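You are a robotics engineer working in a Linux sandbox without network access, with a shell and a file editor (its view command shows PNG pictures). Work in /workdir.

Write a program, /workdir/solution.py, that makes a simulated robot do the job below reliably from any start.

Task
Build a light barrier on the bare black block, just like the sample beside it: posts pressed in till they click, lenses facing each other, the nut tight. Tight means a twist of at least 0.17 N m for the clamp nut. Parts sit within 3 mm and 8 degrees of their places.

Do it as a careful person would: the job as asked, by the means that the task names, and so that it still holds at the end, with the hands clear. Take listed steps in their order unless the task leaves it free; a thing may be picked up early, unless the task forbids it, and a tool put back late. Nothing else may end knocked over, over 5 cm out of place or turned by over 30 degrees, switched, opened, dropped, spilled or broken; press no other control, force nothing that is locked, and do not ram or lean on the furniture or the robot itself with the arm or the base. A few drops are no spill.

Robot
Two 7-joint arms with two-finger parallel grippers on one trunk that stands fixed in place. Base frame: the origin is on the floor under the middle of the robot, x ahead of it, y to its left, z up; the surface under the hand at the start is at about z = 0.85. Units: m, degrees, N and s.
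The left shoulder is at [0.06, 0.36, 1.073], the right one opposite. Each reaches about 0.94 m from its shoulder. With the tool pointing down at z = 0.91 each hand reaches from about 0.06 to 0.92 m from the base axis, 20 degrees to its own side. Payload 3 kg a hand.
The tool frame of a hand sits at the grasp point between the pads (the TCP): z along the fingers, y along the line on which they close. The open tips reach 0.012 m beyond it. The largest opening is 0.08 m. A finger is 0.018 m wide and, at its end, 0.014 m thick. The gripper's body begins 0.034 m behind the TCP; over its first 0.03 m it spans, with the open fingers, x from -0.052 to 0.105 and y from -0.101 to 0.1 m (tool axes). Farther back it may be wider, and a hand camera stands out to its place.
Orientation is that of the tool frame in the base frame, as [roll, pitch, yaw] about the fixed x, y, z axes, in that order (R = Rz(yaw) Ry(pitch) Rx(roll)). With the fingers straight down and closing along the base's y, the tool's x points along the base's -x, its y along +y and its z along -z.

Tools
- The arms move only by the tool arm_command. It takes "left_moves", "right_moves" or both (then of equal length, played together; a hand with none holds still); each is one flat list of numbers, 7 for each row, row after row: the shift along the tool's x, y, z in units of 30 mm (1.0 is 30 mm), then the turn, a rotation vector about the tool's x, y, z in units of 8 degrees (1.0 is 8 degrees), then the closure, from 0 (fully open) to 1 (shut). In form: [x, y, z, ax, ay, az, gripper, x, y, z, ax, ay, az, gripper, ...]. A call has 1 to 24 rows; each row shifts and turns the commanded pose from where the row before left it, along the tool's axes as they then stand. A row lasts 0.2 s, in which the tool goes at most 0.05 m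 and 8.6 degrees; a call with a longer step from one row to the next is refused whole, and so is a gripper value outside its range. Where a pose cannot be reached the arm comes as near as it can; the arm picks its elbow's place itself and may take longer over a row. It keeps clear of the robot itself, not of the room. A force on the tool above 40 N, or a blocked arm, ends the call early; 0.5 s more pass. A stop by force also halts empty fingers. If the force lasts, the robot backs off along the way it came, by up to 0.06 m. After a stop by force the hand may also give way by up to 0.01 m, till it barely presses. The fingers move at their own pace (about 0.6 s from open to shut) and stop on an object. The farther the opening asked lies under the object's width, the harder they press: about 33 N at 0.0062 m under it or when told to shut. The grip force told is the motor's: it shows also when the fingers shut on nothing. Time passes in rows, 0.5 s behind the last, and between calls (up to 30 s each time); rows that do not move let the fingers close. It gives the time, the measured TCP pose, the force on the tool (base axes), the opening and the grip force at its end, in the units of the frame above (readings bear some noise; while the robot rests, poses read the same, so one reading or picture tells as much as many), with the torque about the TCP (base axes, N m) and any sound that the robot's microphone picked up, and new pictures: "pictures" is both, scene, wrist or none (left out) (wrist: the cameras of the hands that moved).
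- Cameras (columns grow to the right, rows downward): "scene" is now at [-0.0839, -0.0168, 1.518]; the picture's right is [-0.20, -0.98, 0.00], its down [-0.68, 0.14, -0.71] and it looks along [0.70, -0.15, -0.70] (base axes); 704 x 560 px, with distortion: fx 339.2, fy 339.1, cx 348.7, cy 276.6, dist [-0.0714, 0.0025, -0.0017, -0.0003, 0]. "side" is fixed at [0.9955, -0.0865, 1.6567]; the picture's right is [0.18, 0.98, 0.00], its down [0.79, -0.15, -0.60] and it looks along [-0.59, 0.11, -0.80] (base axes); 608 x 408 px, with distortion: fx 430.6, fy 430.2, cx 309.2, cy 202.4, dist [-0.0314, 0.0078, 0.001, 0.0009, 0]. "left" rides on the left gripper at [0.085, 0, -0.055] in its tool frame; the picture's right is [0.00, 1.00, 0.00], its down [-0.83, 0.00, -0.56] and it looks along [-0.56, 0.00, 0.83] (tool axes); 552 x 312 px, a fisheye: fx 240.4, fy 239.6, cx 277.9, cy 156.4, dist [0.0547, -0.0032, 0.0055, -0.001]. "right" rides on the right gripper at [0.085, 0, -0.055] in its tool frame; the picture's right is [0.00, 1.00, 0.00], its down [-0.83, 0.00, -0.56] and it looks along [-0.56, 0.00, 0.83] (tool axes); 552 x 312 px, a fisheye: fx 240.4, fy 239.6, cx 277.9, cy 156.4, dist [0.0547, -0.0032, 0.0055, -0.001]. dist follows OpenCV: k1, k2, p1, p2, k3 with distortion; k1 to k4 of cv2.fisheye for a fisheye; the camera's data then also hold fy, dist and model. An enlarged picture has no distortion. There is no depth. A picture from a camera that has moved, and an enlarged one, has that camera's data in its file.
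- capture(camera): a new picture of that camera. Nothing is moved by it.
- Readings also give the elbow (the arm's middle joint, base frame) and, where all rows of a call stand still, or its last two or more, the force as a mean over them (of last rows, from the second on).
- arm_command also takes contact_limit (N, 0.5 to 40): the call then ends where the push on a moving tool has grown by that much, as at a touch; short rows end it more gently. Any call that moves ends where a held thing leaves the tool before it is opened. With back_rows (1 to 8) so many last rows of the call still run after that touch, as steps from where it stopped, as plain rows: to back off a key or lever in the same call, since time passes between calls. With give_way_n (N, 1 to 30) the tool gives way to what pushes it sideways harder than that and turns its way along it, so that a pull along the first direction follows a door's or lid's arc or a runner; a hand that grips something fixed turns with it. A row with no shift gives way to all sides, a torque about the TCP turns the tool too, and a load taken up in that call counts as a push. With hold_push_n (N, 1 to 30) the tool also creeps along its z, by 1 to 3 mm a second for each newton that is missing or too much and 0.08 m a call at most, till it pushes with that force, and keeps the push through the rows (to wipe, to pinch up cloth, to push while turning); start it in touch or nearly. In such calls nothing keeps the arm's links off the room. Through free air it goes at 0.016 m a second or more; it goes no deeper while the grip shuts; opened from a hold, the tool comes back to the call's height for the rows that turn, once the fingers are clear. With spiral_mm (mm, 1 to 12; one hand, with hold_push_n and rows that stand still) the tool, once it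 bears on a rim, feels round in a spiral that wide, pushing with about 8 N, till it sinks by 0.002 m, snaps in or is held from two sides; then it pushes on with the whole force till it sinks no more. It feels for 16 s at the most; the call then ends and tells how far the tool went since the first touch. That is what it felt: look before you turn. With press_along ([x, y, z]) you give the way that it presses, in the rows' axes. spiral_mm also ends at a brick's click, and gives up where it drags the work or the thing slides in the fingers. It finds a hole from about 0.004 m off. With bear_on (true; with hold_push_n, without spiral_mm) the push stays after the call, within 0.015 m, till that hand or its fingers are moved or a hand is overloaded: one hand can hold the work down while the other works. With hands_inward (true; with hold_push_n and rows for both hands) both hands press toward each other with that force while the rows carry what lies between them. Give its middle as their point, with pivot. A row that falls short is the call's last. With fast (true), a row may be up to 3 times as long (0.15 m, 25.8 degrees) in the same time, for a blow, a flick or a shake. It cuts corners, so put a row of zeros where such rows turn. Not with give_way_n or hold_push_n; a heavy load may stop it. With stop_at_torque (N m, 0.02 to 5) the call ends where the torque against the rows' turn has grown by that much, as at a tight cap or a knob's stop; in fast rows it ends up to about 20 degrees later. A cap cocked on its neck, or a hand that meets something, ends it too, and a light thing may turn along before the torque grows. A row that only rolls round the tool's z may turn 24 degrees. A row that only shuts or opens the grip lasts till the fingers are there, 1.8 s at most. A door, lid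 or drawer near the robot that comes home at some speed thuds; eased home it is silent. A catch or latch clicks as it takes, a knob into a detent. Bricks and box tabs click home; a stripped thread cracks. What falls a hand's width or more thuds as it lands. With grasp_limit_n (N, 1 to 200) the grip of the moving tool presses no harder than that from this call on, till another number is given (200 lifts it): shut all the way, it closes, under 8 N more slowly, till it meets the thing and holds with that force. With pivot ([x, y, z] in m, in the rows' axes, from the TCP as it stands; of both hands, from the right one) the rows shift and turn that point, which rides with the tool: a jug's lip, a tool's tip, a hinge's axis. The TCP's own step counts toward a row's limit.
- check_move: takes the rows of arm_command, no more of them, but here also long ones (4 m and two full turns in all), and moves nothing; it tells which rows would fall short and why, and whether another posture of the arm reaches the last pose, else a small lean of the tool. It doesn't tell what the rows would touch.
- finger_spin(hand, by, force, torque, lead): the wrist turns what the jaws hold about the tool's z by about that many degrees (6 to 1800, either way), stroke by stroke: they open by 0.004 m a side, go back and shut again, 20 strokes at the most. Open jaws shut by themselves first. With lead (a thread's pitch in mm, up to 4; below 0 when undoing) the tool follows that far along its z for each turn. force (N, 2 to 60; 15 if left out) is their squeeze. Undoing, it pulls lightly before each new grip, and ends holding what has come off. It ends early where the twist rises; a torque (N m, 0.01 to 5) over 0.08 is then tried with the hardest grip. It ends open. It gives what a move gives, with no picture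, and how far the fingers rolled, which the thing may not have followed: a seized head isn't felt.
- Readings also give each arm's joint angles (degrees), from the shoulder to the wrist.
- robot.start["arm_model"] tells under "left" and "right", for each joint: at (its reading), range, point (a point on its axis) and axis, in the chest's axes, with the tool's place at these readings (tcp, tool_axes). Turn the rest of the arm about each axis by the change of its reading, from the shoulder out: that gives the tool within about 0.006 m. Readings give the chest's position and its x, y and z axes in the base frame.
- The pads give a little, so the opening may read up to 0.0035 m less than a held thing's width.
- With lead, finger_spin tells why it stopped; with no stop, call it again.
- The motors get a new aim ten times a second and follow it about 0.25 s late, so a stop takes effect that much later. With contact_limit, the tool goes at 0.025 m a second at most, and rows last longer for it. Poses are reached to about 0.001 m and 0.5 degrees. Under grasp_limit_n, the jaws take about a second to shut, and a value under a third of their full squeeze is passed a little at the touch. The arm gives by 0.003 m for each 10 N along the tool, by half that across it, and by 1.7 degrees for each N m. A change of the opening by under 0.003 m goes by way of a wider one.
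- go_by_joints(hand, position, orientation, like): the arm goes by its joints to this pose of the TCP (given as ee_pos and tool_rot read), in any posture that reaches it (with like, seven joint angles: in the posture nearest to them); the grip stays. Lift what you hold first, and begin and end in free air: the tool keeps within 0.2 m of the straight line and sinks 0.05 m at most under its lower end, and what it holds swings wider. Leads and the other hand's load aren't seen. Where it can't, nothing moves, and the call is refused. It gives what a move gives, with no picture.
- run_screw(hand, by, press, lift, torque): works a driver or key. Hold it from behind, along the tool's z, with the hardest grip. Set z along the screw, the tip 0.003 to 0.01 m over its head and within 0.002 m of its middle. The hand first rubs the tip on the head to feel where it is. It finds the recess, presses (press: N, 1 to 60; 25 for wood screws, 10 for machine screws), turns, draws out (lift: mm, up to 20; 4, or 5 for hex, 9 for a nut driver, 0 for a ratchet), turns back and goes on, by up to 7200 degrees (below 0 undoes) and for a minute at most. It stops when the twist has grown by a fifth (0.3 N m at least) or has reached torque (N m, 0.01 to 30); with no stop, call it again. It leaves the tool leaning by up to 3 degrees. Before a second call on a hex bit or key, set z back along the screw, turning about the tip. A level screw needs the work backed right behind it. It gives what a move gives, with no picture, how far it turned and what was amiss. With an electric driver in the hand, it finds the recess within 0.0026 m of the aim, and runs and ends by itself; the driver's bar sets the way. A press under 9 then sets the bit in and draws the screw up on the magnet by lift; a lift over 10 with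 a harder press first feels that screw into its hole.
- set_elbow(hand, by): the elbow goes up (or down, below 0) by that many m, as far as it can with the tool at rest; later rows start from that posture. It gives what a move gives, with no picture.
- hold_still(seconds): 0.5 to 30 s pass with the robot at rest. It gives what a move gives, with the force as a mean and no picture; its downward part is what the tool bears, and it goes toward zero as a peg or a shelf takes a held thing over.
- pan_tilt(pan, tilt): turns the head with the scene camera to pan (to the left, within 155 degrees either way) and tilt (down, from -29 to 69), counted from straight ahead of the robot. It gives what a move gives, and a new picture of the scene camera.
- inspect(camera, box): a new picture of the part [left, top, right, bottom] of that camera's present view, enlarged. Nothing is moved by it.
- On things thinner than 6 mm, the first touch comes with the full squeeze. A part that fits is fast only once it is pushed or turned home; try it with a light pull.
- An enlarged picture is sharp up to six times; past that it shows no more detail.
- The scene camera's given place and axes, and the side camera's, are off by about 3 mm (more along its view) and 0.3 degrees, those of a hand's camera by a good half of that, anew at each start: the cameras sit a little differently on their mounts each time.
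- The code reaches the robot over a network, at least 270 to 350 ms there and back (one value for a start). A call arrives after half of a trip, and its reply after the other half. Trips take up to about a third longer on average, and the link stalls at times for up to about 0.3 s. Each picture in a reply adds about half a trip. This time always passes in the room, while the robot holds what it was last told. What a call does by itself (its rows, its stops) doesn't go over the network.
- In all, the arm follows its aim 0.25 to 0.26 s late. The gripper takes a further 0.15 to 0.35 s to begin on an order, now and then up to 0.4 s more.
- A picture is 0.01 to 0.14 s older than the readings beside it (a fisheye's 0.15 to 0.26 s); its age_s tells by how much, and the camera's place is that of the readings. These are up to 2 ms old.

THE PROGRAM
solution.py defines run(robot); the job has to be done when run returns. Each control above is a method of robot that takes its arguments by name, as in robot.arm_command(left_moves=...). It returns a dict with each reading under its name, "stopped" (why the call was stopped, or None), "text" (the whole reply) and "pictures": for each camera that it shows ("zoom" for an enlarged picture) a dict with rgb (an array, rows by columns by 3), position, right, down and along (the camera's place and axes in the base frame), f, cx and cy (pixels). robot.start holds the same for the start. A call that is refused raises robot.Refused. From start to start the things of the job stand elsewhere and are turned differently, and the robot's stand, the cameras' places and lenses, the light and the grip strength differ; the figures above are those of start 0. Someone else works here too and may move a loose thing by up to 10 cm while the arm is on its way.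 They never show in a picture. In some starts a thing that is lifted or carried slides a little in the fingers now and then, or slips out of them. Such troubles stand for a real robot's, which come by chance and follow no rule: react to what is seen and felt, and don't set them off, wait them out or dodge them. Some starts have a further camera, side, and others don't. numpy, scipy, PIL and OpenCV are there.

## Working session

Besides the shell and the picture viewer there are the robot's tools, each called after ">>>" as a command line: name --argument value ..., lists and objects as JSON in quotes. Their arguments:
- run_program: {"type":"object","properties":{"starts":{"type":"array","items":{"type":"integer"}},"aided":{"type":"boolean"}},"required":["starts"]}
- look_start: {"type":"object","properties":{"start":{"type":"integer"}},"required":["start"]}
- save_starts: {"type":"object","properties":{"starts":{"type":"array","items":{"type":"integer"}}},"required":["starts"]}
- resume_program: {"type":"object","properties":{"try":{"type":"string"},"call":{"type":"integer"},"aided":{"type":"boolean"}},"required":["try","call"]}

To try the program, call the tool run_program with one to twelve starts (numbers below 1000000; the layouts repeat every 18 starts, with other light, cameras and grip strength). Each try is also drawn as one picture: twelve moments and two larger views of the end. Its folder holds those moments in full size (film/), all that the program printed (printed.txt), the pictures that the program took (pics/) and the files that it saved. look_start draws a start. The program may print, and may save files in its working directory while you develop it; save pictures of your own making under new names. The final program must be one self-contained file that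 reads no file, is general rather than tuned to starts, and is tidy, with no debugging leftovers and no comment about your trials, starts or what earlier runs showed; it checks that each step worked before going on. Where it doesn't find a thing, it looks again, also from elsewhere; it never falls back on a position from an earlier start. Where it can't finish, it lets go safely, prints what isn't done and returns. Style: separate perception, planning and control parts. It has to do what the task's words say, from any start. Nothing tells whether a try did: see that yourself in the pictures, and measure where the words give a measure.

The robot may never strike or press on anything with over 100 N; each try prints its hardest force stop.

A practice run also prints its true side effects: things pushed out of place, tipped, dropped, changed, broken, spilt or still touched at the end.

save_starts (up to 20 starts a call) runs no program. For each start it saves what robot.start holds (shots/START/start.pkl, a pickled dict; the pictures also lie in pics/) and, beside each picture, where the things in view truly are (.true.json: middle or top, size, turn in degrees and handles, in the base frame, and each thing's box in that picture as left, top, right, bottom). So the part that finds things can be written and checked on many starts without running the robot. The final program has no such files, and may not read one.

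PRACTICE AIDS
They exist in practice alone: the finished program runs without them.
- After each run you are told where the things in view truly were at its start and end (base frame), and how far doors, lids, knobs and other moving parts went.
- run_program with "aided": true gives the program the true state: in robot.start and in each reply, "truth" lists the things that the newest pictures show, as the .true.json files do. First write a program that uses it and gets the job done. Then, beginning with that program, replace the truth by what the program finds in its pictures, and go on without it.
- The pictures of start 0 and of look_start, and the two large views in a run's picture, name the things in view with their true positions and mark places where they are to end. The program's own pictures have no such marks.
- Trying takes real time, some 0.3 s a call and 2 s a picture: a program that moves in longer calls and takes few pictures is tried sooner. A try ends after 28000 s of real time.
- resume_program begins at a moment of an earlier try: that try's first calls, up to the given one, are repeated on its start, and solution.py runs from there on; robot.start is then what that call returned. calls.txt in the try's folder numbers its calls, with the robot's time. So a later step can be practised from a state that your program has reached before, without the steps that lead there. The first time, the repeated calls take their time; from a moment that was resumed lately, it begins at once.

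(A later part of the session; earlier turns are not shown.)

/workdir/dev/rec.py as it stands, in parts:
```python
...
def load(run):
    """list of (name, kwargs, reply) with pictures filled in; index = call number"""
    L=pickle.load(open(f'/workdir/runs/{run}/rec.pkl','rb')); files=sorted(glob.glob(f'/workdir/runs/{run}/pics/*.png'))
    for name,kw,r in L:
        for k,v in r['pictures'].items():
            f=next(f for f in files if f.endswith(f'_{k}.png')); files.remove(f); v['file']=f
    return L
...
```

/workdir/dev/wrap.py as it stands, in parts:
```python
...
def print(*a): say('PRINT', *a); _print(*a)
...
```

>>> run_program --starts '[25,125,142,177,103,149,135,112,132,114,137,121]' --aided true

```text
start 25: the program ran to its end; ended at 785 s after 427 calls; force stops 0; side effects: none; picture: runs/030_start25/film.png
truly, at the start (base frame, m): barrier block middle [0.703, 0.102, 0.884], turned -49.0 degrees; sender head middle [0.855, -0.048, 0.86], turned -126.0 degrees; receiver head middle [0.801, -0.157, 0.86], turned -99.0 degrees; fibre amplifier middle [0.581, -0.073, 0.859], turned 169.0 degrees; clamp strap middle [0.533, 0.027, 0.854], turned -154.0 degrees; acrylic post middle [0.692, -0.094, 0.888], turned -15.0 degrees; acrylic post middle [0.739, -0.106, 0.888], turned -15.0 degrees; clamp nut middle [0.644, 0.033, 0.857], turned 144.0 degrees; sample barrier middle [0.522, 0.193, 0.9], turned -22.0 degrees; post holder middle [0.715, -0.1, 0.86], turned -15.0 degrees; gate cable plug middle [0.759, 0.314, 0.878], turned -45.0 degrees; controller power switch middle [0.805, 0.382, 0.973], turned to 18.0 degrees (shut -18.0, open 18.0); seat cable plug middle [0.807, 0.266, 0.878], turned -45.0 degrees; zero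 button middle [0.873, 0.308, 0.959], slid to -0.0 (shut 0.0, open 0.003); holder cable plug middle [0.854, 0.218, 0.878], turned -45.0 degrees; bulb test button middle [0.919, 0.262, 0.959], slid to -0.0 (shut 0.0, open 0.003)
truly, at the end (base frame, m): barrier block middle [0.703, 0.102, 0.884], turned -49.0 degrees; sender head middle [0.695, 0.144, 0.94], turned -49.0 degrees; receiver head middle [0.744, 0.089, 0.94], turned 132.0 degrees; fibre amplifier middle [0.673, 0.108, 0.887], turned -49.0 degrees; clamp strap middle [0.703, 0.074, 0.9], turned -49.0 degrees; acrylic post middle [0.693, 0.147, 0.909], turned -49.0 degrees; acrylic post middle [0.746, 0.086, 0.909], turned -49.0 degrees; clamp nut middle [0.701, 0.077, 0.912], turned 119.0 degrees; sample barrier middle [0.522, 0.193, 0.9], turned -22.0 degrees
truly, parts that move: controller power switch turns from -18 (shut) to 18 (open) degrees: 18 at the start, 18 to 18 on the way, 18 at the end; zero button slides from 0 (shut) to 3 (open) mm: -0 at the start, -0 to -0 on the way, -0 at the end; bulb test button slides from 0 (shut) to 3 (open) mm: -0 at the start, -0 to -0 on the way, -0 at the end; sprung fixture plate slides from 0 (shut) to 4 (open) mm: -0 at the start, -0 to -0 on the way, -0 at the end
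Trying again: the right arm cannot take the sender head that way.
Trying again: the receiver head has to be taken hold of anew.
The light barrier is built.
t 784.9 calls 427

start 125: the program ran to its end; ended at 697 s after 387 calls; force stops 0; side effects: none; picture: runs/030_start125/film.png
truly, at the start (base frame, m): barrier block middle [0.663, 0.084, 0.884], turned -39.0 degrees; sender head middle [0.57, 0.068, 0.86], turned -51.0 degrees; receiver head middle [0.707, -0.092, 0.86], turned 23.0 degrees; fibre amplifier middle [0.488, 0.062, 0.859], turned 21.0 degrees; clamp strap middle [0.6, -0.079, 0.854], turned 137.0 degrees; acrylic post middle [0.751, -0.057, 0.888], turned -44.0 degrees; acrylic post middle [0.786, -0.091, 0.888], turned -44.0 degrees; clamp nut middle [0.744, 0.011, 0.857], turned 91.0 degrees; sample barrier middle [0.572, 0.213, 0.9], turned -41.0 degrees; controller power switch middle [0.805, 0.382, 0.973], turned to 18.0 degrees (shut -18.0, open 18.0); gate cable plug middle [0.759, 0.314, 0.878], turned -45.0 degrees; seat cable plug middle [0.807, 0.266, 0.878], turned -45.0 degrees; zero button middle [0.873, 0.308, 0.959], slid to -0.0 (shut 0.0, open 0.003); holder cable plug middle [0.854, 0.218, 0.878], turned -45.0 degrees; bulb test button middle [0.919, 0.262, 0.959], slid to -0.0 (shut 0.0, open 0.003)
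truly, at the end (base frame, m): barrier block middle [0.663, 0.084, 0.884], turned -39.0 degrees; sender head middle [0.649, 0.123, 0.94], turned -39.0 degrees; receiver head middle [0.705, 0.078, 0.94], turned 141.0 degrees; fibre amplifier middle [0.633, 0.085, 0.887], turned -39.0 degrees; clamp strap middle [0.667, 0.057, 0.9], turned -40.0 degrees; acrylic post middle [0.646, 0.126, 0.909], turned -39.0 degrees; acrylic post middle [0.708, 0.075, 0.909], turned -40.0 degrees; clamp nut middle [0.665, 0.059, 0.912], turned 70.0 degrees; sample barrier middle [0.572, 0.213, 0.9], turned -41.0 degrees
truly, parts that move: controller power switch turns from -18 (shut) to 18 (open) degrees: 18 at the start, 18 to 18 on the way, 18 at the end; zero button slides from 0 (shut) to 3 (open) mm: -0 at the start, -0 to -0 on the way, -0 at the end; bulb test button slides from 0 (shut) to 3 (open) mm: -0 at the start, -0 to -0 on the way, -0 at the end
The light barrier is built.
t 696.9 calls 387

start 142: the program ran to its end; ended at 658 s after 354 calls; force stops 0; side effects: none; picture: runs/030_start142/film.png
truly, at the start (base frame, m): barrier block middle [0.563, -0.03, 0.884], turned -146.0 degrees; sender head middle [0.443, -0.083, 0.86], turned 180.0 degrees; receiver head middle [0.552, -0.16, 0.86], turned -110.0 degrees; fibre amplifier middle [0.436, -0.012, 0.859], turned 141.0 degrees; clamp strap middle [0.596, -0.242, 0.854], turned 120.0 degrees; acrylic post middle [0.7, -0.064, 0.888], turned -52.0 degrees; acrylic post middle [0.73, -0.102, 0.888], turned -52.0 degrees; clamp nut middle [0.631, -0.15, 0.857], turned -18.0 degrees; controller power switch middle [0.735, 0.311, 0.973], turned to 18.0 degrees (shut -18.0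, open 18.0); zero button middle [0.803, 0.237, 0.959], slid to -0.0 (shut 0.0, open 0.003); gate cable plug middle [0.688, 0.243, 0.878], turned -45.0 degrees; seat cable plug middle [0.736, 0.195, 0.878], turned -45.0 degrees; sample barrier middle [0.459, 0.104, 0.9], turned -58.0 degrees; bulb test button middle [0.849, 0.191, 0.959], slid to -0.0 (shut 0.0, open 0.003); holder cable plug middle [0.784, 0.147, 0.878], turned -45.0 degrees; post holder middle [0.715, -0.083, 0.86], turned -52.0 degrees
truly, at the end (base frame, m): barrier block middle [0.562, -0.03, 0.884], turned -146.0 degrees; sender head middle [0.604, -0.027, 0.94], turned -146.0 degrees; receiver head middle [0.544, -0.069, 0.94], turned 35.0 degrees; fibre amplifier middle [0.572, -0.001, 0.887], turned -146.0 degrees; clamp strap middle [0.534, -0.027, 0.9], turned -145.0 degrees; acrylic post middle [0.541, -0.071, 0.909], turned 35.0 degrees; acrylic post middle [0.607, -0.025, 0.908], turned 34.0 degrees; clamp nut middle [0.537, -0.025, 0.912], turned -30.0 degrees; controller power switch middle [0.735, 0.311, 0.973], turned to 18.0 degrees (shut -18.0, open 18.0); sample barrier middle [0.459, 0.104, 0.9], turned -58.0 degrees
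truly, parts that move: controller power switch turns from -18 (shut) to 18 (open) degrees: 18 at the start, 18 to 18 on the way, 18 at the end; zero button slides from 0 (shut) to 3 (open) mm: -0 at the start, -0 to -0 on the way, -0 at the end; bulb test button slides from 0 (shut) to 3 (open) mm: -0 at the start, -0 to -0 on the way, -0 at the end
Trying again: the receiver head slipped out of the fingers.
The light barrier is built.
t 657.2 calls 354

start 177: the program ran to its end; ended at 658 s after 355 calls; force stops 0; side effects: none; picture: runs/030_start177/film.png
truly, at the start (base frame, m): barrier block middle [0.51, 0.142, 0.884], turned -38.0 degrees; sender head middle [0.359, 0.062, 0.86], turned 125.0 degrees; receiver head middle [0.591, 0.031, 0.86], turned -168.0 degrees; fibre amplifier middle [0.38, 0.003, 0.859], turned 108.0 degrees; clamp strap middle [0.426, 0.078, 0.854], turned -9.0 degrees; acrylic post middle [0.474, 0.025, 0.888], turned -37.0 degrees; acrylic post middle [0.513, -0.004, 0.888], turned -37.0 degrees; clamp nut middle [0.453, -0.053, 0.857], turned 74.0 degrees; controller power switch middle [0.629, 0.417, 0.973], turned to 18.0 degrees (shut -18.0, open 18.0); zero button middle [0.696, 0.343, 0.959], slid to -0.0 (shut 0.0, open 0.003); gate cable plug middle [0.582, 0.349, 0.878], turned -45.0 degrees; post holder middle [0.493, 0.01, 0.86], turned -37.0 degrees; bulb test button middle [0.742, 0.297, 0.959], slid to -0.0 (shut 0.0, open 0.003); seat cable plug middle [0.63, 0.301, 0.878], turned -45.0 degrees; gate sensor cable middle [0.782, 0.021, 0.857]; holder cable plug middle [0.678, 0.254, 0.878], turned -45.0 degrees
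truly, at the end (base frame, m): barrier block middle [0.51, 0.141, 0.884], turned -38.0 degrees; sender head middle [0.495, 0.181, 0.94], turned -38.0 degrees; receiver head middle [0.553, 0.136, 0.94], turned 142.0 degrees; fibre amplifier middle [0.48, 0.142, 0.887], turned -38.0 degrees; clamp strap middle [0.515, 0.114, 0.9], turned -37.0 degrees; acrylic post middle [0.555, 0.134, 0.909], turned -38.0 degrees; acrylic post middle [0.492, 0.183, 0.909], turned -38.0 degrees; clamp nut middle [0.513, 0.117, 0.912], turned 61.0 degrees; controller power switch middle [0.629, 0.417, 0.973], turned to 18.0 degrees (shut -18.0, open 18.0); sample barrier middle [0.341, 0.221, 0.9], turned -57.0 degrees; gate cable plug middle [0.582, 0.349, 0.878], turned -45.0 degrees; zero button middle [0.696, 0.343, 0.959], slid to -0.0 (shut 0.0, open 0.003); seat cable plug middle [0.63, 0.301, 0.878], turned -45.0 degrees; bulb test button middle [0.742, 0.297, 0.959], slid to -0.0 (shut 0.0, open 0.003)
truly, parts that move: controller power switch turns from -18 (shut) to 18 (open) degrees: 18 at the start, 18 to 18 on the way, 18 at the end; zero button slides from 0 (shut) to 3 (open) mm: -0 at the start, -0 to -0 on the way, -0 at the end; bulb test button slides from 0 (shut) to 3 (open) mm: -0 at the start, -0 to -0 on the way, -0 at the end
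The light barrier is built.
t 657.2 calls 355

start 103: the program ran to its end; ended at 630 s after 337 calls; force stops 0; side effects: none; picture: runs/030_start103/film.png
truly, at the start (base frame, m): barrier block middle [0.55, 0.09, 0.884], turned -31.0 degrees; sender head middle [0.433, 0.07, 0.86], turned 167.0 degrees; receiver head middle [0.506, -0.133, 0.86], turned 156.0 degrees; fibre amplifier middle [0.388, -0.028, 0.859], turned -119.0 degrees; clamp strap middle [0.312, 0.096, 0.854], turned 46.0 degrees; acrylic post middle [0.546, -0.062, 0.888], turned -68.0 degrees; acrylic post middle [0.563, -0.106, 0.888], turned -68.0 degrees; clamp nut middle [0.602, -0.014, 0.857], turned -116.0 degrees; controller power switch middle [0.664, 0.382, 0.973], turned to 18.0 degrees (shut -18.0, open 18.0); zero button middle [0.732, 0.308, 0.959], slid to -0.0 (shut 0.0, open 0.003); gate cable plug middle [0.618, 0.314, 0.878], turned -45.0 degrees; seat cable plug middle [0.665, 0.266, 0.878], turned -45.0 degrees; post holder middle [0.554, -0.084, 0.86], turned -68.0 degrees; bulb test button middle [0.778, 0.262, 0.959], slid to -0.0 (shut 0.0, open 0.003); holder cable plug middle [0.713, 0.218, 0.878], turned -45.0 degrees; sample barrier middle [0.384, 0.191, 0.9], turned -33.0 degrees
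truly, at the end (base frame, m): barrier block middle [0.55, 0.089, 0.884], turned -31.0 degrees; sender head middle [0.53, 0.126, 0.94], turned -32.0 degrees; receiver head middle [0.592, 0.089, 0.94], turned 149.0 degrees; fibre amplifier middle [0.52, 0.086, 0.887], turned -31.0 degrees; clamp strap middle [0.558, 0.063, 0.9], turned -31.0 degrees; acrylic post middle [0.595, 0.087, 0.909], turned -31.0 degrees; acrylic post middle [0.527, 0.129, 0.909], turned -32.0 degrees; clamp nut middle [0.555, 0.065, 0.912], turned -141.0 degrees; controller power switch middle [0.664, 0.382, 0.973], turned to 18.0 degrees (shut -18.0, open 18.0); sample barrier middle [0.384, 0.191, 0.9], turned -33.0 degrees; gate cable plug middle [0.618, 0.314, 0.878], turned -45.0 degrees; zero button middle [0.732, 0.308, 0.959], slid to -0.0 (shut 0.0, open 0.003); seat cable plug middle [0.665, 0.266, 0.878], turned -45.0 degrees
truly, parts that move: controller power switch turns from -18 (shut) to 18 (open) degrees: 18 at the start, 18 to 18 on the way, 18 at the end; zero button slides from 0 (shut) to 3 (open) mm: -0 at the start, -0 to -0 on the way, -0 at the end; bulb test button slides from 0 (shut) to 3 (open) mm: -0 at the start, -0 to -0 on the way, -0 at the end
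The light barrier is built.
t 629.3 calls 337

start 149: the program ran to its end; ended at 627 s after 338 calls; force stops 0; side effects: none; picture: runs/030_start149/film.png
truly, at the start (base frame, m): barrier block middle [0.535, 0.151, 0.884], turned -51.0 degrees; sender head middle [0.407, 0.031, 0.86], turned -29.0 degrees; receiver head middle [0.437, 0.074, 0.86], turned -18.0 degrees; fibre amplifier middle [0.324, 0.134, 0.859], turned -58.0 degrees; clamp strap middle [0.294, 0.185, 0.854], turned 36.0 degrees; acrylic post middle [0.652, 0.05, 0.888], turned -21.0 degrees; acrylic post middle [0.696, 0.032, 0.888], turned -21.0 degrees; clamp nut middle [0.489, -0.018, 0.857], turned -177.0 degrees; controller power switch middle [0.664, 0.452, 0.973], turned to 18.0 degrees (shut -18.0, open 18.0); post holder middle [0.674, 0.041, 0.86], turned -21.0 degrees; sample barrier middle [0.394, 0.26, 0.9], turned -37.0 degrees; gate cable plug middle [0.618, 0.385, 0.878], turned -45.0 degrees; zero button middle [0.732, 0.379, 0.959], slid to -0.0 (shut 0.0, open 0.003); seat cable plug middle [0.665, 0.337, 0.878], turned -45.0 degrees; gate sensor cable middle [0.817, 0.056, 0.857]; bulb test button middle [0.778, 0.333, 0.959], slid to -0.0 (shut 0.0, open 0.003)
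truly, at the end (base frame, m): barrier block middle [0.535, 0.15, 0.884], turned -52.0 degrees; sender head middle [0.53, 0.192, 0.94], turned -52.0 degrees; receiver head middle [0.575, 0.134, 0.94], turned 128.0 degrees; fibre amplifier middle [0.505, 0.158, 0.887], turned -52.0 degrees; clamp strap middle [0.534, 0.123, 0.9], turned -52.0 degrees; acrylic post middle [0.528, 0.195, 0.909], turned -52.0 degrees; acrylic post middle [0.577, 0.132, 0.909], turned -52.0 degrees; clamp nut middle [0.531, 0.125, 0.912], turned -178.0 degrees; sample barrier middle [0.394, 0.26, 0.9], turned -37.0 degrees; controller power switch middle [0.664, 0.452, 0.973], turned to 18.0 degrees (shut -18.0, open 18.0); gate cable plug middle [0.618, 0.385, 0.878], turned -45.0 degrees; seat cable plug middle [0.665, 0.337, 0.878], turned -45.0 degrees; zero button middle [0.732, 0.379, 0.959], slid to -0.0 (shut 0.0, open 0.003)
truly, parts that move: controller power switch turns from -18 (shut) to 18 (open) degrees: 18 at the start, 18 to 18 on the way, 18 at the end; zero button slides from 0 (shut) to 3 (open) mm: -0 at the start, -0 to -0 on the way, -0 at the end; bulb test button slides from 0 (shut) to 3 (open) mm: -0 at the start, -0 to -0 on the way, -0 at the end
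The light barrier is built.
t 626.5 calls 338

start 135: the program ran to its end; ended at 718 s after 395 calls; force stops 0; side effects: none; picture: runs/030_start135/film.png
truly, at the start (base frame, m): barrier block middle [0.664, 0.133, 0.884], turned -45.0 degrees; sender head middle [0.629, 0.003, 0.86], turned -44.0 degrees; receiver head middle [0.509, 0.102, 0.86], turned -103.0 degrees; fibre amplifier middle [0.513, 0.176, 0.859], turned -70.0 degrees; clamp strap middle [0.723, -0.05, 0.854], turned -39.0 degrees; acrylic post middle [0.738, 0.03, 0.888], turned -13.0 degrees; acrylic post middle [0.785, 0.019, 0.888], turned -13.0 degrees; clamp nut middle [0.574, 0.05, 0.857], turned -50.0 degrees; sample barrier middle [0.565, 0.281, 0.9], turned -35.0 degrees; controller power switch middle [0.805, 0.452, 0.973], turned to 18.0 degrees (shut -18.0, open 18.0); post holder middle [0.761, 0.024, 0.86], turned -13.0 degrees; gate cable plug middle [0.759, 0.385, 0.878], turned -45.0 degrees; zero button middle [0.873, 0.379, 0.959], slid to -0.0 (shut 0.0, open 0.003); seat cable plug middle [0.807, 0.337, 0.878], turned -45.0 degrees; bulb test button middle [0.919, 0.333, 0.959], slid to -0.0 (shut 0.0, open 0.003); holder cable plug middle [0.854, 0.289, 0.878], turned -45.0 degrees
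truly, at the end (base frame, m): barrier block middle [0.608, 0.102, 0.884], turned -47.0 degrees; sender head middle [0.6, 0.143, 0.94], turned -47.0 degrees; receiver head middle [0.65, 0.09, 0.94], turned 134.0 degrees; fibre amplifier middle [0.579, 0.107, 0.887], turned -47.0 degrees; clamp strap middle [0.609, 0.074, 0.9], turned -48.0 degrees; acrylic post middle [0.597, 0.146, 0.909], turned -47.0 degrees; acrylic post middle [0.652, 0.088, 0.909], turned 133.0 degrees; clamp nut middle [0.607, 0.077, 0.912], turned -80.0 degrees; sample barrier middle [0.565, 0.281, 0.9], turned -35.0 degrees
truly, parts that move: controller power switch turns from -18 (shut) to 18 (open) degrees: 18 at the start, 18 to 18 on the way, 18 at the end; zero button slides from 0 (shut) to 3 (open) mm: -0 at the start, -0 to -0 on the way, -0 at the end; bulb test button slides from 0 (shut) to 3 (open) mm: -0 at the start, -0 to -0 on the way, -0 at the end
Trying again: the clamp nut is not where it was.
The light barrier is built.
t 717.9 calls 395

start 112: the program ran to its end; ended at 650 s after 338 calls; force stops 0; side effects: none; picture: runs/030_start112/film.png
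truly, at the start (base frame, m): barrier block middle [0.629, 0.042, 0.884], turned -43.0 degrees; sender head middle [0.669, -0.109, 0.86], turned 103.0 degrees; receiver head middle [0.633, -0.071, 0.86], turned -102.0 degrees; fibre amplifier middle [0.554, -0.024, 0.859], turned -58.0 degrees; clamp strap middle [0.777, -0.146, 0.854], turned 134.0 degrees; acrylic post middle [0.761, -0.063, 0.888], turned -45.0 degrees; acrylic post middle [0.795, -0.097, 0.888], turned -45.0 degrees; clamp nut middle [0.492, -0.037, 0.857], turned -17.0 degrees; controller power switch middle [0.77, 0.346, 0.973], turned to 18.0 degrees (shut -18.0, open 18.0); zero button middle [0.838, 0.272, 0.959], slid to -0.0 (shut 0.0, open 0.003); gate cable plug middle [0.724, 0.278, 0.878], turned -45.0 degrees; seat cable plug middle [0.771, 0.231, 0.878], turned -45.0 degrees; bulb test button middle [0.884, 0.226, 0.959], slid to -0.0 (shut 0.0, open 0.003); holder cable plug middle [0.819, 0.183, 0.878], turned -45.0 degrees; sample barrier middle [0.477, 0.125, 0.9], turned -38.0 degrees; post holder middle [0.778, -0.08, 0.86], turned -45.0 degrees
truly, at the end (base frame, m): barrier block middle [0.628, 0.041, 0.884], turned -43.0 degrees; sender head middle [0.617, 0.082, 0.94], turned -43.0 degrees; receiver head middle [0.67, 0.032, 0.94], turned 137.0 degrees; fibre amplifier middle [0.598, 0.045, 0.887], turned -43.0 degrees; clamp strap middle [0.631, 0.014, 0.9], turned -44.0 degrees; acrylic post middle [0.614, 0.085, 0.909], turned -43.0 degrees; acrylic post middle [0.673, 0.03, 0.909], turned -43.0 degrees; clamp nut middle [0.628, 0.016, 0.912], turned -24.0 degrees; sample barrier middle [0.477, 0.125, 0.9], turned -38.0 degrees
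truly, parts that move: controller power switch turns from -18 (shut) to 18 (open) degrees: 18 at the start, 18 to 18 on the way, 18 at the end; zero button slides from 0 (shut) to 3 (open) mm: -0 at the start, -0 to -0 on the way, -0 at the end; bulb test button slides from 0 (shut) to 3 (open) mm: -0 at the start, -0 to -0 on the way, -0 at the end; sprung fixture plate slides from 0 (shut) to 4 (open) mm: -0 at the start, -0 to -0 on the way, -0 at the end
The light barrier is built.
t 649.3 calls 338

start 132: the program ran to its end; ended at 878 s after 455 calls; force stops 0; side effects: bg amp on the floor; picture: runs/030_start132/film.png
truly, at the start (base frame, m): barrier block middle [0.677, 0.075, 0.884], turned -54.0 degrees; sender head middle [0.701, -0.082, 0.86], turned -69.0 degrees; receiver head middle [0.851, -0.073, 0.86], turned 9.0 degrees; fibre amplifier middle [0.485, -0.001, 0.859], turned 111.0 degrees; clamp strap middle [0.659, -0.143, 0.854], turned 164.0 degrees; acrylic post middle [0.735, -0.038, 0.888], turned -48.0 degrees; acrylic post middle [0.767, -0.074, 0.888], turned -48.0 degrees; clamp nut middle [0.629, -0.03, 0.857], turned 173.0 degrees; sample barrier middle [0.551, 0.049, 0.9], turned -45.0 degrees; post holder middle [0.751, -0.056, 0.86], turned -48.0 degrees; gate cable plug middle [0.759, 0.314, 0.878], turned -45.0 degrees; controller power switch middle [0.805, 0.382, 0.973], turned to 18.0 degrees (shut -18.0, open 18.0); seat cable plug middle [0.807, 0.266, 0.878], turned -45.0 degrees; zero button middle [0.873, 0.308, 0.959], slid to -0.0 (shut 0.0, open 0.003); holder cable plug middle [0.854, 0.218, 0.878], turned -45.0 degrees
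truly, at the end (base frame, m): barrier block middle [0.677, 0.075, 0.884], turned -54.0 degrees; sender head middle [0.701, -0.082, 0.86], turned -69.0 degrees; receiver head middle [0.851, -0.073, 0.86], turned 9.0 degrees; fibre amplifier middle [0.32, -0.705, 0.013], turned -174.0 degrees; clamp strap middle [0.659, -0.143, 0.854], turned 164.0 degrees; acrylic post middle [0.735, -0.038, 0.888], turned -48.0 degrees; acrylic post middle [0.767, -0.074, 0.888], turned -48.0 degrees; clamp nut middle [0.629, -0.03, 0.857], turned 173.0 degrees
truly, parts that move: controller power switch turns from -18 (shut) to 18 (open) degrees: 18 at the start, 18 to 18 on the way, 18 at the end; zero button slides from 0 (shut) to 3 (open) mm: -0 at the start, -0 to -0 on the way, -0 at the end; bulb test button slides from 0 (shut) to 3 (open) mm: -0 at the start, -0 to -0 on the way, -0 at the end
Trying again: the amplifier is nowhere to be seen.
Trying again: the amplifier is nowhere to be seen.
Trying again: the amplifier is nowhere to be seen.
Trying again: the amplifier is nowhere to be seen.
Trying again: the amplifier is nowhere to be seen.
Trying again: the amplifier is nowhere to be seen.
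Trying again: the amplifier is nowhere to be seen.
Trying again: the amplifier is nowhere to be seen.
Trying again: the amplifier is nowhere to be seen.
Giving up: the amplifier is nowhere to be seen.
Not done: the amplifier is not in its place; the clamp strap is not in its place; the clamp nut is not in its place; the post is not in its place; the post is not in its place; the sender head is not in its place; the receiver head is not in its place; the nut is not tight.
t 878.0 calls 455

start 114: the program ran to its end; ended at 671 s after 339 calls; force stops 0; side effects: none; picture: runs/030_start114/film.png
truly, at the start (base frame, m): barrier block middle [0.677, 0.075, 0.884], turned -54.0 degrees; sender head middle [0.701, -0.083, 0.86], turned -69.0 degrees; receiver head middle [0.851, -0.073, 0.86], turned 9.0 degrees; fibre amplifier middle [0.485, -0.001, 0.859], turned 110.0 degrees; clamp strap middle [0.659, -0.143, 0.854], turned 164.0 degrees; acrylic post middle [0.735, -0.038, 0.888], turned -48.0 degrees; acrylic post middle [0.767, -0.074, 0.888], turned -48.0 degrees; clamp nut middle [0.629, -0.031, 0.857], turned 173.0 degrees; controller power switch middle [0.806, 0.381, 0.973], turned to 18.0 degrees (shut -18.0, open 18.0); sample barrier middle [0.552, 0.049, 0.9], turned -45.0 degrees; gate cable plug middle [0.759, 0.314, 0.878], turned -45.0 degrees; seat cable plug middle [0.807, 0.266, 0.878], turned -45.0 degrees; zero button middle [0.873, 0.308, 0.959], slid to -0.0 (shut 0.0, open 0.003); holder cable plug middle [0.855, 0.218, 0.878], turned -45.0 degrees; bulb test button middle [0.919, 0.262, 0.959], slid to -0.0 (shut 0.0, open 0.003); post holder middle [0.751, -0.056, 0.86], turned -48.0 degrees
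truly, at the end (base frame, m): barrier block middle [0.676, 0.075, 0.884], turned -55.0 degrees; sender head middle [0.673, 0.117, 0.94], turned -55.0 degrees; receiver head middle [0.715, 0.058, 0.94], turned 125.0 degrees; fibre amplifier middle [0.647, 0.085, 0.887], turned -55.0 degrees; clamp strap middle [0.674, 0.048, 0.9], turned -55.0 degrees; acrylic post middle [0.671, 0.121, 0.909], turned -55.0 degrees; acrylic post middle [0.718, 0.055, 0.909], turned -55.0 degrees; clamp nut middle [0.672, 0.051, 0.912], turned 174.0 degrees
truly, parts that move: controller power switch turns from -18 (shut) to 18 (open) degrees: 18 at the start, 18 to 18 on the way, 18 at the end; zero button slides from 0 (shut) to 3 (open) mm: -0 at the start, -0 to -0 on the way, -0 at the end; bulb test button slides from 0 (shut) to 3 (open) mm: -0 at the start, -0 to -0 on the way, -0 at the end; sprung fixture plate slides from 0 (shut) to 4 (open) mm: -0 at the start, -0 to -0 on the way, -0 at the end
The light barrier is built.
t 671.0 calls 339

start 137: the program ran to its end; ended at 642 s after 346 calls; force stops 0; side effects: none; picture: runs/030_start137/film.png
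truly, at the start (base frame, m): barrier block middle [0.534, 0.114, 0.884], turned 139.0 degrees; sender head middle [0.601, 0.025, 0.86], turned 69.0 degrees; receiver head middle [0.504, -0.159, 0.86], turned -92.0 degrees; fibre amplifier middle [0.385, 0.073, 0.859], turned 153.0 degrees; clamp strap middle [0.282, 0.067, 0.854], turned -24.0 degrees; acrylic post middle [0.622, -0.063, 0.888], turned -50.0 degrees; acrylic post middle [0.653, -0.1, 0.888], turned -50.0 degrees; clamp nut middle [0.526, -0.041, 0.857], turned -52.0 degrees; controller power switch middle [0.664, 0.381, 0.973], turned to 18.0 degrees (shut -18.0, open 18.0); zero button middle [0.732, 0.308, 0.959], slid to -0.0 (shut 0.0, open 0.003); gate cable plug middle [0.618, 0.314, 0.878], turned -45.0 degrees; bulb test button middle [0.778, 0.262, 0.959], slid to -0.0 (shut 0.0, open 0.003); seat cable plug middle [0.665, 0.266, 0.878], turned -45.0 degrees; sample barrier middle [0.42, 0.239, 0.9], turned -35.0 degrees; holder cable plug middle [0.713, 0.218, 0.878], turned -45.0 degrees; post holder middle [0.637, -0.081, 0.86], turned -50.0 degrees
truly, at the end (base frame, m): barrier block middle [0.534, 0.114, 0.884], turned 139.0 degrees; sender head middle [0.548, 0.073, 0.94], turned 139.0 degrees; receiver head middle [0.492, 0.121, 0.94], turned -41.0 degrees; fibre amplifier middle [0.565, 0.111, 0.887], turned 139.0 degrees; clamp strap middle [0.531, 0.14, 0.9], turned 139.0 degrees; acrylic post middle [0.55, 0.071, 0.909], turned -41.0 degrees; acrylic post middle [0.49, 0.123, 0.909], turned -41.0 degrees; clamp nut middle [0.533, 0.138, 0.912], turned -70.0 degrees; sample barrier middle [0.42, 0.239, 0.9], turned -35.0 degrees; controller power switch middle [0.664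, 0.381, 0.973], turned to 18.0 degrees (shut -18.0, open 18.0); gate cable plug middle [0.618, 0.314, 0.878], turned -45.0 degrees; zero button middle [0.732, 0.308, 0.959], slid to -0.0 (shut 0.0, open 0.003); seat cable plug middle [0.665, 0.266, 0.878], turned -45.0 degrees
truly, parts that move: controller power switch turns from -18 (shut) to 18 (open) degrees: 18 at the start, 18 to 18 on the way, 18 at the end; zero button slides from 0 (shut) to 3 (open) mm: -0 at the start, -0 to -0 on the way, -0 at the end; bulb test button slides from 0 (shut) to 3 (open) mm: -0 at the start, -0 to -0 on the way, -0 at the end
The light barrier is built.
t 641.6 calls 346

start 121: the program ran to its end; ended at 653 s after 353 calls; force stops 0; side effects: none; picture: runs/030_start121/film.png
truly, at the start (base frame, m): barrier block middle [0.55, 0.09, 0.884], turned -31.0 degrees; sender head middle [0.433, 0.07, 0.86], turned 167.0 degrees; receiver head middle [0.506, -0.133, 0.86], turned 156.0 degrees; fibre amplifier middle [0.388, -0.028, 0.859], turned -119.0 degrees; clamp strap middle [0.312, 0.096, 0.854], turned 46.0 degrees; acrylic post middle [0.546, -0.062, 0.888], turned -68.0 degrees; acrylic post middle [0.563, -0.106, 0.888], turned -68.0 degrees; clamp nut middle [0.602, -0.014, 0.857], turned -116.0 degrees; controller power switch middle [0.664, 0.382, 0.973], turned to 18.0 degrees (shut -18.0, open 18.0); zero button middle [0.732, 0.308, 0.959], slid to -0.0 (shut 0.0, open 0.003); gate cable plug middle [0.618, 0.314, 0.878], turned -45.0 degrees; seat cable plug middle [0.665, 0.266, 0.878], turned -45.0 degrees; bulb test button middle [0.778, 0.262, 0.959], slid to -0.0 (shut 0.0, open 0.003); holder cable plug middle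 [0.713, 0.218, 0.878], turned -45.0 degrees; sample barrier middle [0.384, 0.191, 0.9], turned -33.0 degrees; post holder middle [0.554, -0.084, 0.86], turned -68.0 degrees
truly, at the end (base frame, m): barrier block middle [0.55, 0.089, 0.884], turned -31.0 degrees; sender head middle [0.53, 0.127, 0.94], turned -31.0 degrees; receiver head middle [0.592, 0.089, 0.94], turned 148.0 degrees; fibre amplifier middle [0.519, 0.086, 0.887], turned -31.0 degrees; clamp strap middle [0.558, 0.063, 0.9], turned -32.0 degrees; acrylic post middle [0.595, 0.087, 0.909], turned -31.0 degrees; acrylic post middle [0.527, 0.129, 0.909], turned -31.0 degrees; clamp nut middle [0.555, 0.065, 0.912], turned -117.0 degrees; controller power switch middle [0.664, 0.382, 0.973], turned to 18.0 degrees (shut -18.0, open 18.0); sample barrier middle [0.384, 0.191, 0.9], turned -33.0 degrees; gate cable plug middle [0.618, 0.314, 0.878], turned -45.0 degrees; zero button middle [0.732, 0.308, 0.959], slid to -0.0 (shut 0.0, open 0.003); seat cable plug middle [0.665, 0.266, 0.878], turned -45.0 degrees
truly, parts that move: controller power switch turns from -18 (shut) to 18 (open) degrees: 18 at the start, 18 to 18 on the way, 18 at the end; zero button slides from 0 (shut) to 3 (open) mm: -0 at the start, -0 to -0 on the way, -0 at the end; bulb test button slides from 0 (shut) to 3 (open) mm: -0 at the start, -0 to -0 on the way, -0 at the end
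The light barrier is built.
t 652.9 calls 353
```

```bash
cd /workdir; head -60 runs/030_start132/log.txt | cut -c1-210; ls runs/030_start132/film
```

```text
   8.1 #6 search_block [547.  50.] -50 0.71
   8.1 #7 search_block [550.  50.] -45 0.81
   8.1 #8 search_block [550.  50.] -45 0.82
   8.1 #9 search_block [550.  50.] -45 0.80
   8.1 #10 search_block [550.  50.] -45 0.82
   8.1 #10 find_base sample [550.  50.] -45
  23.5 #12 search_block [673.  77.] -55 0.66
  23.5 #13 search_block [673.  77.] -55 0.90
  23.5 #14 search_block [673.  77.] -55 0.93
  23.5 #15 search_block [673.  77.] -55 0.84
  23.5 #16 search_block [673.  77.] -55 0.94
  23.5 #16 find_base block [673.  77.] -55
  23.5 #16 fit_block [-0.6 -0.9 -0.   0.4 -0.   0. ] 0.58 n89 err [-5.1  2.   0. ] -0.6
  43.5 #19 locate_block [-1.3 -0.5  0.   0.7  0.  -0. ] 0.97 n150 err [-0.1  1.8  0. ] -0.3
  48.8 #21 locate_block [-0.3  2.3  0.   0.8 -0.   0. ] 0.95 n147 err [ 0.6 -0.7  0. ] -0.2
  51.9 #23 locate_block [-0.4 -0.   0.   0.9 -0.   0. ] 0.97 n150 err [-0.6 -1.4  0. ] -0.1
  51.9 #23 fit_camera_mount [ 1.  -0.3  0.3  1.1  1.8 -0.2] 0.97
  51.9 #23 fit_block [-1.2  1.2  0.  -0.2 -0.  -0. ] 0.97 n447 err [-0.4  0.3  0. ] -0.3
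  65.5 #27 locate_block [ 0.6 -2.1 -0.   0.5 -0.   0. ] 0.77 n118 err [-2.8 -2.4  0. ] -0.5
  70.5 #29 locate_block [-1.1  0.8 -0.   0.5  0.   0. ] 0.72 n111 err [ 2.3 -2.1  0. ] -0.5
  74.8 #31 locate_block [ 0.3  0.8 -0.   0.3 -0.  -0. ] 0.68 n105 err [2.1 3.2 0. ] -0.7
  74.8 #31 fit_camera_mount [-1.4 -2.5 -3.4 -0.1 -0.4  0.5] 0.96
  74.8 #31 fit_block [ 0.7 -3.7 -0.   0.4  0.  -0. ] 0.96 n443 err [-0.5  0.5  0. ] -0.3
  77.4 #33 search_block [550.  47.] -45 0.85
  77.4 #33 examine_sample [ 0.6 -0.8  0. ] -0.2['yellow', 'green', 'brass', 'clear', 'clear', 'red', 'blue']
  82.9 #36 search_holder [751. -55.] 135 0.74
  82.9 #37 search_holder [748. -55.] 135 0.80
  82.9 #38 search_holder [727. -34.] 135 0.62
  82.9 #39 search_holder [748. -55.] -50 0.81
  82.9 #40 search_holder [718. -31.] 165 0.55
  82.9 #40 find_base post holder [748. -55.] -50
  95.3 #42 survey yellow[486.8   5.2] green[ 660.  -141.5] brass[630.4 -28.8] red[700.8 -78.2] blue[850.8 -72.7]
  97.8 #44 take_stock shift [ 4.6 -1.5  0. ] bare 1186 block [-0.5  0.5  0. ] -0.3 ['right', 'left']
 104.6 #47 search_holder [751. -58.] -45 0.79
 104.6 #47 fit_holder 0.82 n146 err [-0.1 -0.1  0. ] 0.2
 112.2 #51 locate_part yellow n2 0.81 tilt 3
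 112.2 #51 examine_part yellow face 0 tilt 0 err [-0.8 -0.5  0. ] -0.1
 112.2 #51 plan_step amplifier right cost 7.2 lean 0 tilt 0 at [ 0.  0. 30.] DRAG [-43.6 -41.2][482.6   2.7 859. ]
 148.0 #55 press (4,) snap False z 0.0
 152.4 #56     {'hold_push_n': 4}  ['heard: thud']
 152.4 #56 press (4,) snap False z 0.0
 153.8 #57 drag done
 233.4 #101 TROUBLE survey the amplifier is nowhere to be seen
 233.4 #101 PRINT Trying again: the amplifier is nowhere to be seen.
 305.0 #140 TROUBLE survey the amplifier is nowhere to be seen
 305.0 #140 PRINT Trying again: the amplifier is nowhere to be seen.
 378.6 #179 TROUBLE survey the amplifier is nowhere to be seen
 378.6 #179 PRINT Trying again: the amplifier is nowhere to be seen.
 452.4 #218 TROUBLE survey the amplifier is nowhere to be seen
 452.4 #218 PRINT Trying again: the amplifier is nowhere to be seen.
 521.2 #257 TROUBLE survey the amplifier is nowhere to be seen
 521.2 #257 PRINT Trying again: the amplifier is nowhere to be seen.
 592.6 #296 TROUBLE survey the amplifier is nowhere to be seen
 592.6 #296 PRINT Trying again: the amplifier is nowhere to be seen.
 662.6 #335 TROUBLE survey the amplifier is nowhere to be seen
 662.6 #335 PRINT Trying again: the amplifier is nowhere to be seen.
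 732.7 #374 TROUBLE survey the amplifier is nowhere to be seen
 732.7 #374 PRINT Trying again: the amplifier is nowhere to be seen.
 800.5 #413 TROUBLE survey the amplifier is nowhere to be seen
 800.5 #413 PRINT Trying again: the amplifier is nowhere to be seen.
00_0s.png
01_29s.png
02_71s.png
03_144s.png
04_202s.png
05_284s.png
06_385s.png
07_514s.png
08_633s.png
09_738s.png
10_851s.png
11_878s.png
```

```bash
cd /workdir/dev; python3 - <<'E'
from off import *
L=load('030_start132')
last=None
for i,(n,kw,r) in enumerate(L[:110]):
    t=[t['centre'] for t in r.get('truth') or [] if t['name']=='fibre amplifier']
    if t and t!=last: print(i,n,kw.get('camera'),r.get('t'),t); last=t
    if n in('arm_command','go_by_joints') and i<75:
        s='left' if 'left_moves' in kw or kw.get('hand')=='left' else 'right'
        print('   ',i,n[:3],s,r['t'],r[s+'_ee_pos'],r[s+'_tool_rot'],r[s+'_ft_force'],r.get('stopped'),r.get('heard'))
E
```

```text
0 start None 0.0 [[0.485, -0.001, 0.859]]
    1 arm left 2.2 [0.3611, 0.43, 1.1499] [-179.8, 0.1, -180.0] [-0.4, -1.2, 0.4] None None
    2 arm right 4.6 [0.3585, -0.4294, 1.1498] [179.9, 0.2, -179.9] [-1.5, -0.8, -0.8] None None
    17 go_ right 38.3 [0.6298, -0.1496, 1.0799] [-179.8, 0.0, 179.8] [0.0, -0.5, 0.0] None None
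    18 arm right 43.5 [0.6729, 0.0771, 0.9798] [-179.9, 0.2, -14.5] [0.7, 0.1, -0.1] None None
    20 arm right 48.8 [0.6761, 0.0775, 0.959] [179.8, -0.1, -149.6] [-0.5, 0.4, 0.8] None None
    22 arm right 51.9 [0.6774, 0.0744, 0.9989] [180.0, -0.1, 165.0] [0.4, -0.3, 0.3] None None
    24 arm right 56.9 [0.3603, -0.4281, 1.1486] [179.9, 0.0, -180.0] [-0.7, 0.4, -0.2] None None
    25 go_ left 60.3 [0.6296, 0.1508, 1.0798] [179.9, 0.1, 179.9] [-0.2, 0.8, 0.1] None None
    26 arm left 65.5 [0.6764, 0.0752, 0.9797] [-179.8, 0.0, 25.0] [0.1, 0.6, 0.1] None None
    28 arm left 70.5 [0.6743, 0.0721, 0.9603] [-179.9, 0.1, 115.0] [-0.2, -0.4, 0.3] None None
    30 arm left 74.8 [0.6794, 0.0726, 0.9988] [-179.8, -0.2, -154.7] [-0.2, 0.0, -0.9] None None
    32 arm left 77.4 [0.5495, 0.05, 1.0088] [-179.7, 0.2, -134.7] [0.2, 1.2, -1.0] None None
    34 arm left 81.6 [0.3594, 0.4292, 1.1488] [-179.9, 0.2, 180.0] [0.1, -0.9, -0.5] None None
    45 go_ right 102.0 [0.6296, -0.1496, 1.0797] [-179.8, -0.1, -180.0] [0.3, 0.7, -0.8] None None
    46 arm right 104.6 [0.748, -0.0553, 0.9701] [-180.0, -0.2, -119.7] [-0.5, 0.3, 0.8] None None
    48 arm right 107.9 [0.4886, 0.0054, 0.9748] [-179.6, 0.1, -105.1] [-1.1, -0.6, -0.5] None None
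    50 arm right 112.2 [0.4828, 0.0036, 0.9348] [-179.8, 0.1, 164.8] [0.7, -0.1, 0.2] None None
    52 arm right 143.4 [0.4828, 0.0035, 0.9065] [179.9, 0.1, -129.1] [0.6, 0.4, 0.1] None None
    53 arm right 145.2 [0.4827, 0.0026, 0.885] [179.9, 0.1, -129.3] [-0.4, 0.1, 0.6] None None
    54 arm right 146.2 [0.4826, 0.0023, 0.8823] [179.9, 0.2, -129.3] [0.3, -0.2, -1.2] None None
    55 arm right 148.0 [0.4831, 0.0028, 0.8802] [-180.0, 0.2, -129.3] [-0.5, -0.7, 4.9] None None
56 arm_command None 152.4 [[0.31, -0.66, 0.022]]
    56 arm right 152.4 [0.4401, -0.0386, 0.8711] [179.9, 0.2, -129.3] [-0.5, -0.2, -0.4] None thud
57 arm_command None 153.8 [[0.32, -0.705, 0.013]]
    57 arm right 153.8 [0.4391, -0.0378, 0.9062] [179.9, 0.2, -129.4] [-0.5, -0.3, 0.5] None None
    58 arm right 155.7 [0.438, -0.0386, 0.9744] [-179.8, 0.1, -99.1] [-0.9, -1.1, -0.1] None None
    59 arm right 157.3 [0.4381, -0.0386, 0.9742] [-179.8, 0.0, -99.2] [0.1, 0.3, 0.0] None None
    61 arm right 161.7 [0.4385, -0.0376, 0.9741] [179.9, 0.2, 5.9] [0.1, -0.2, -0.4] None None
    63 arm right 167.8 [0.3615, -0.4284, 1.1514] [-179.8, -0.1, -179.8] [0.8, -0.1, -0.1] None None
```

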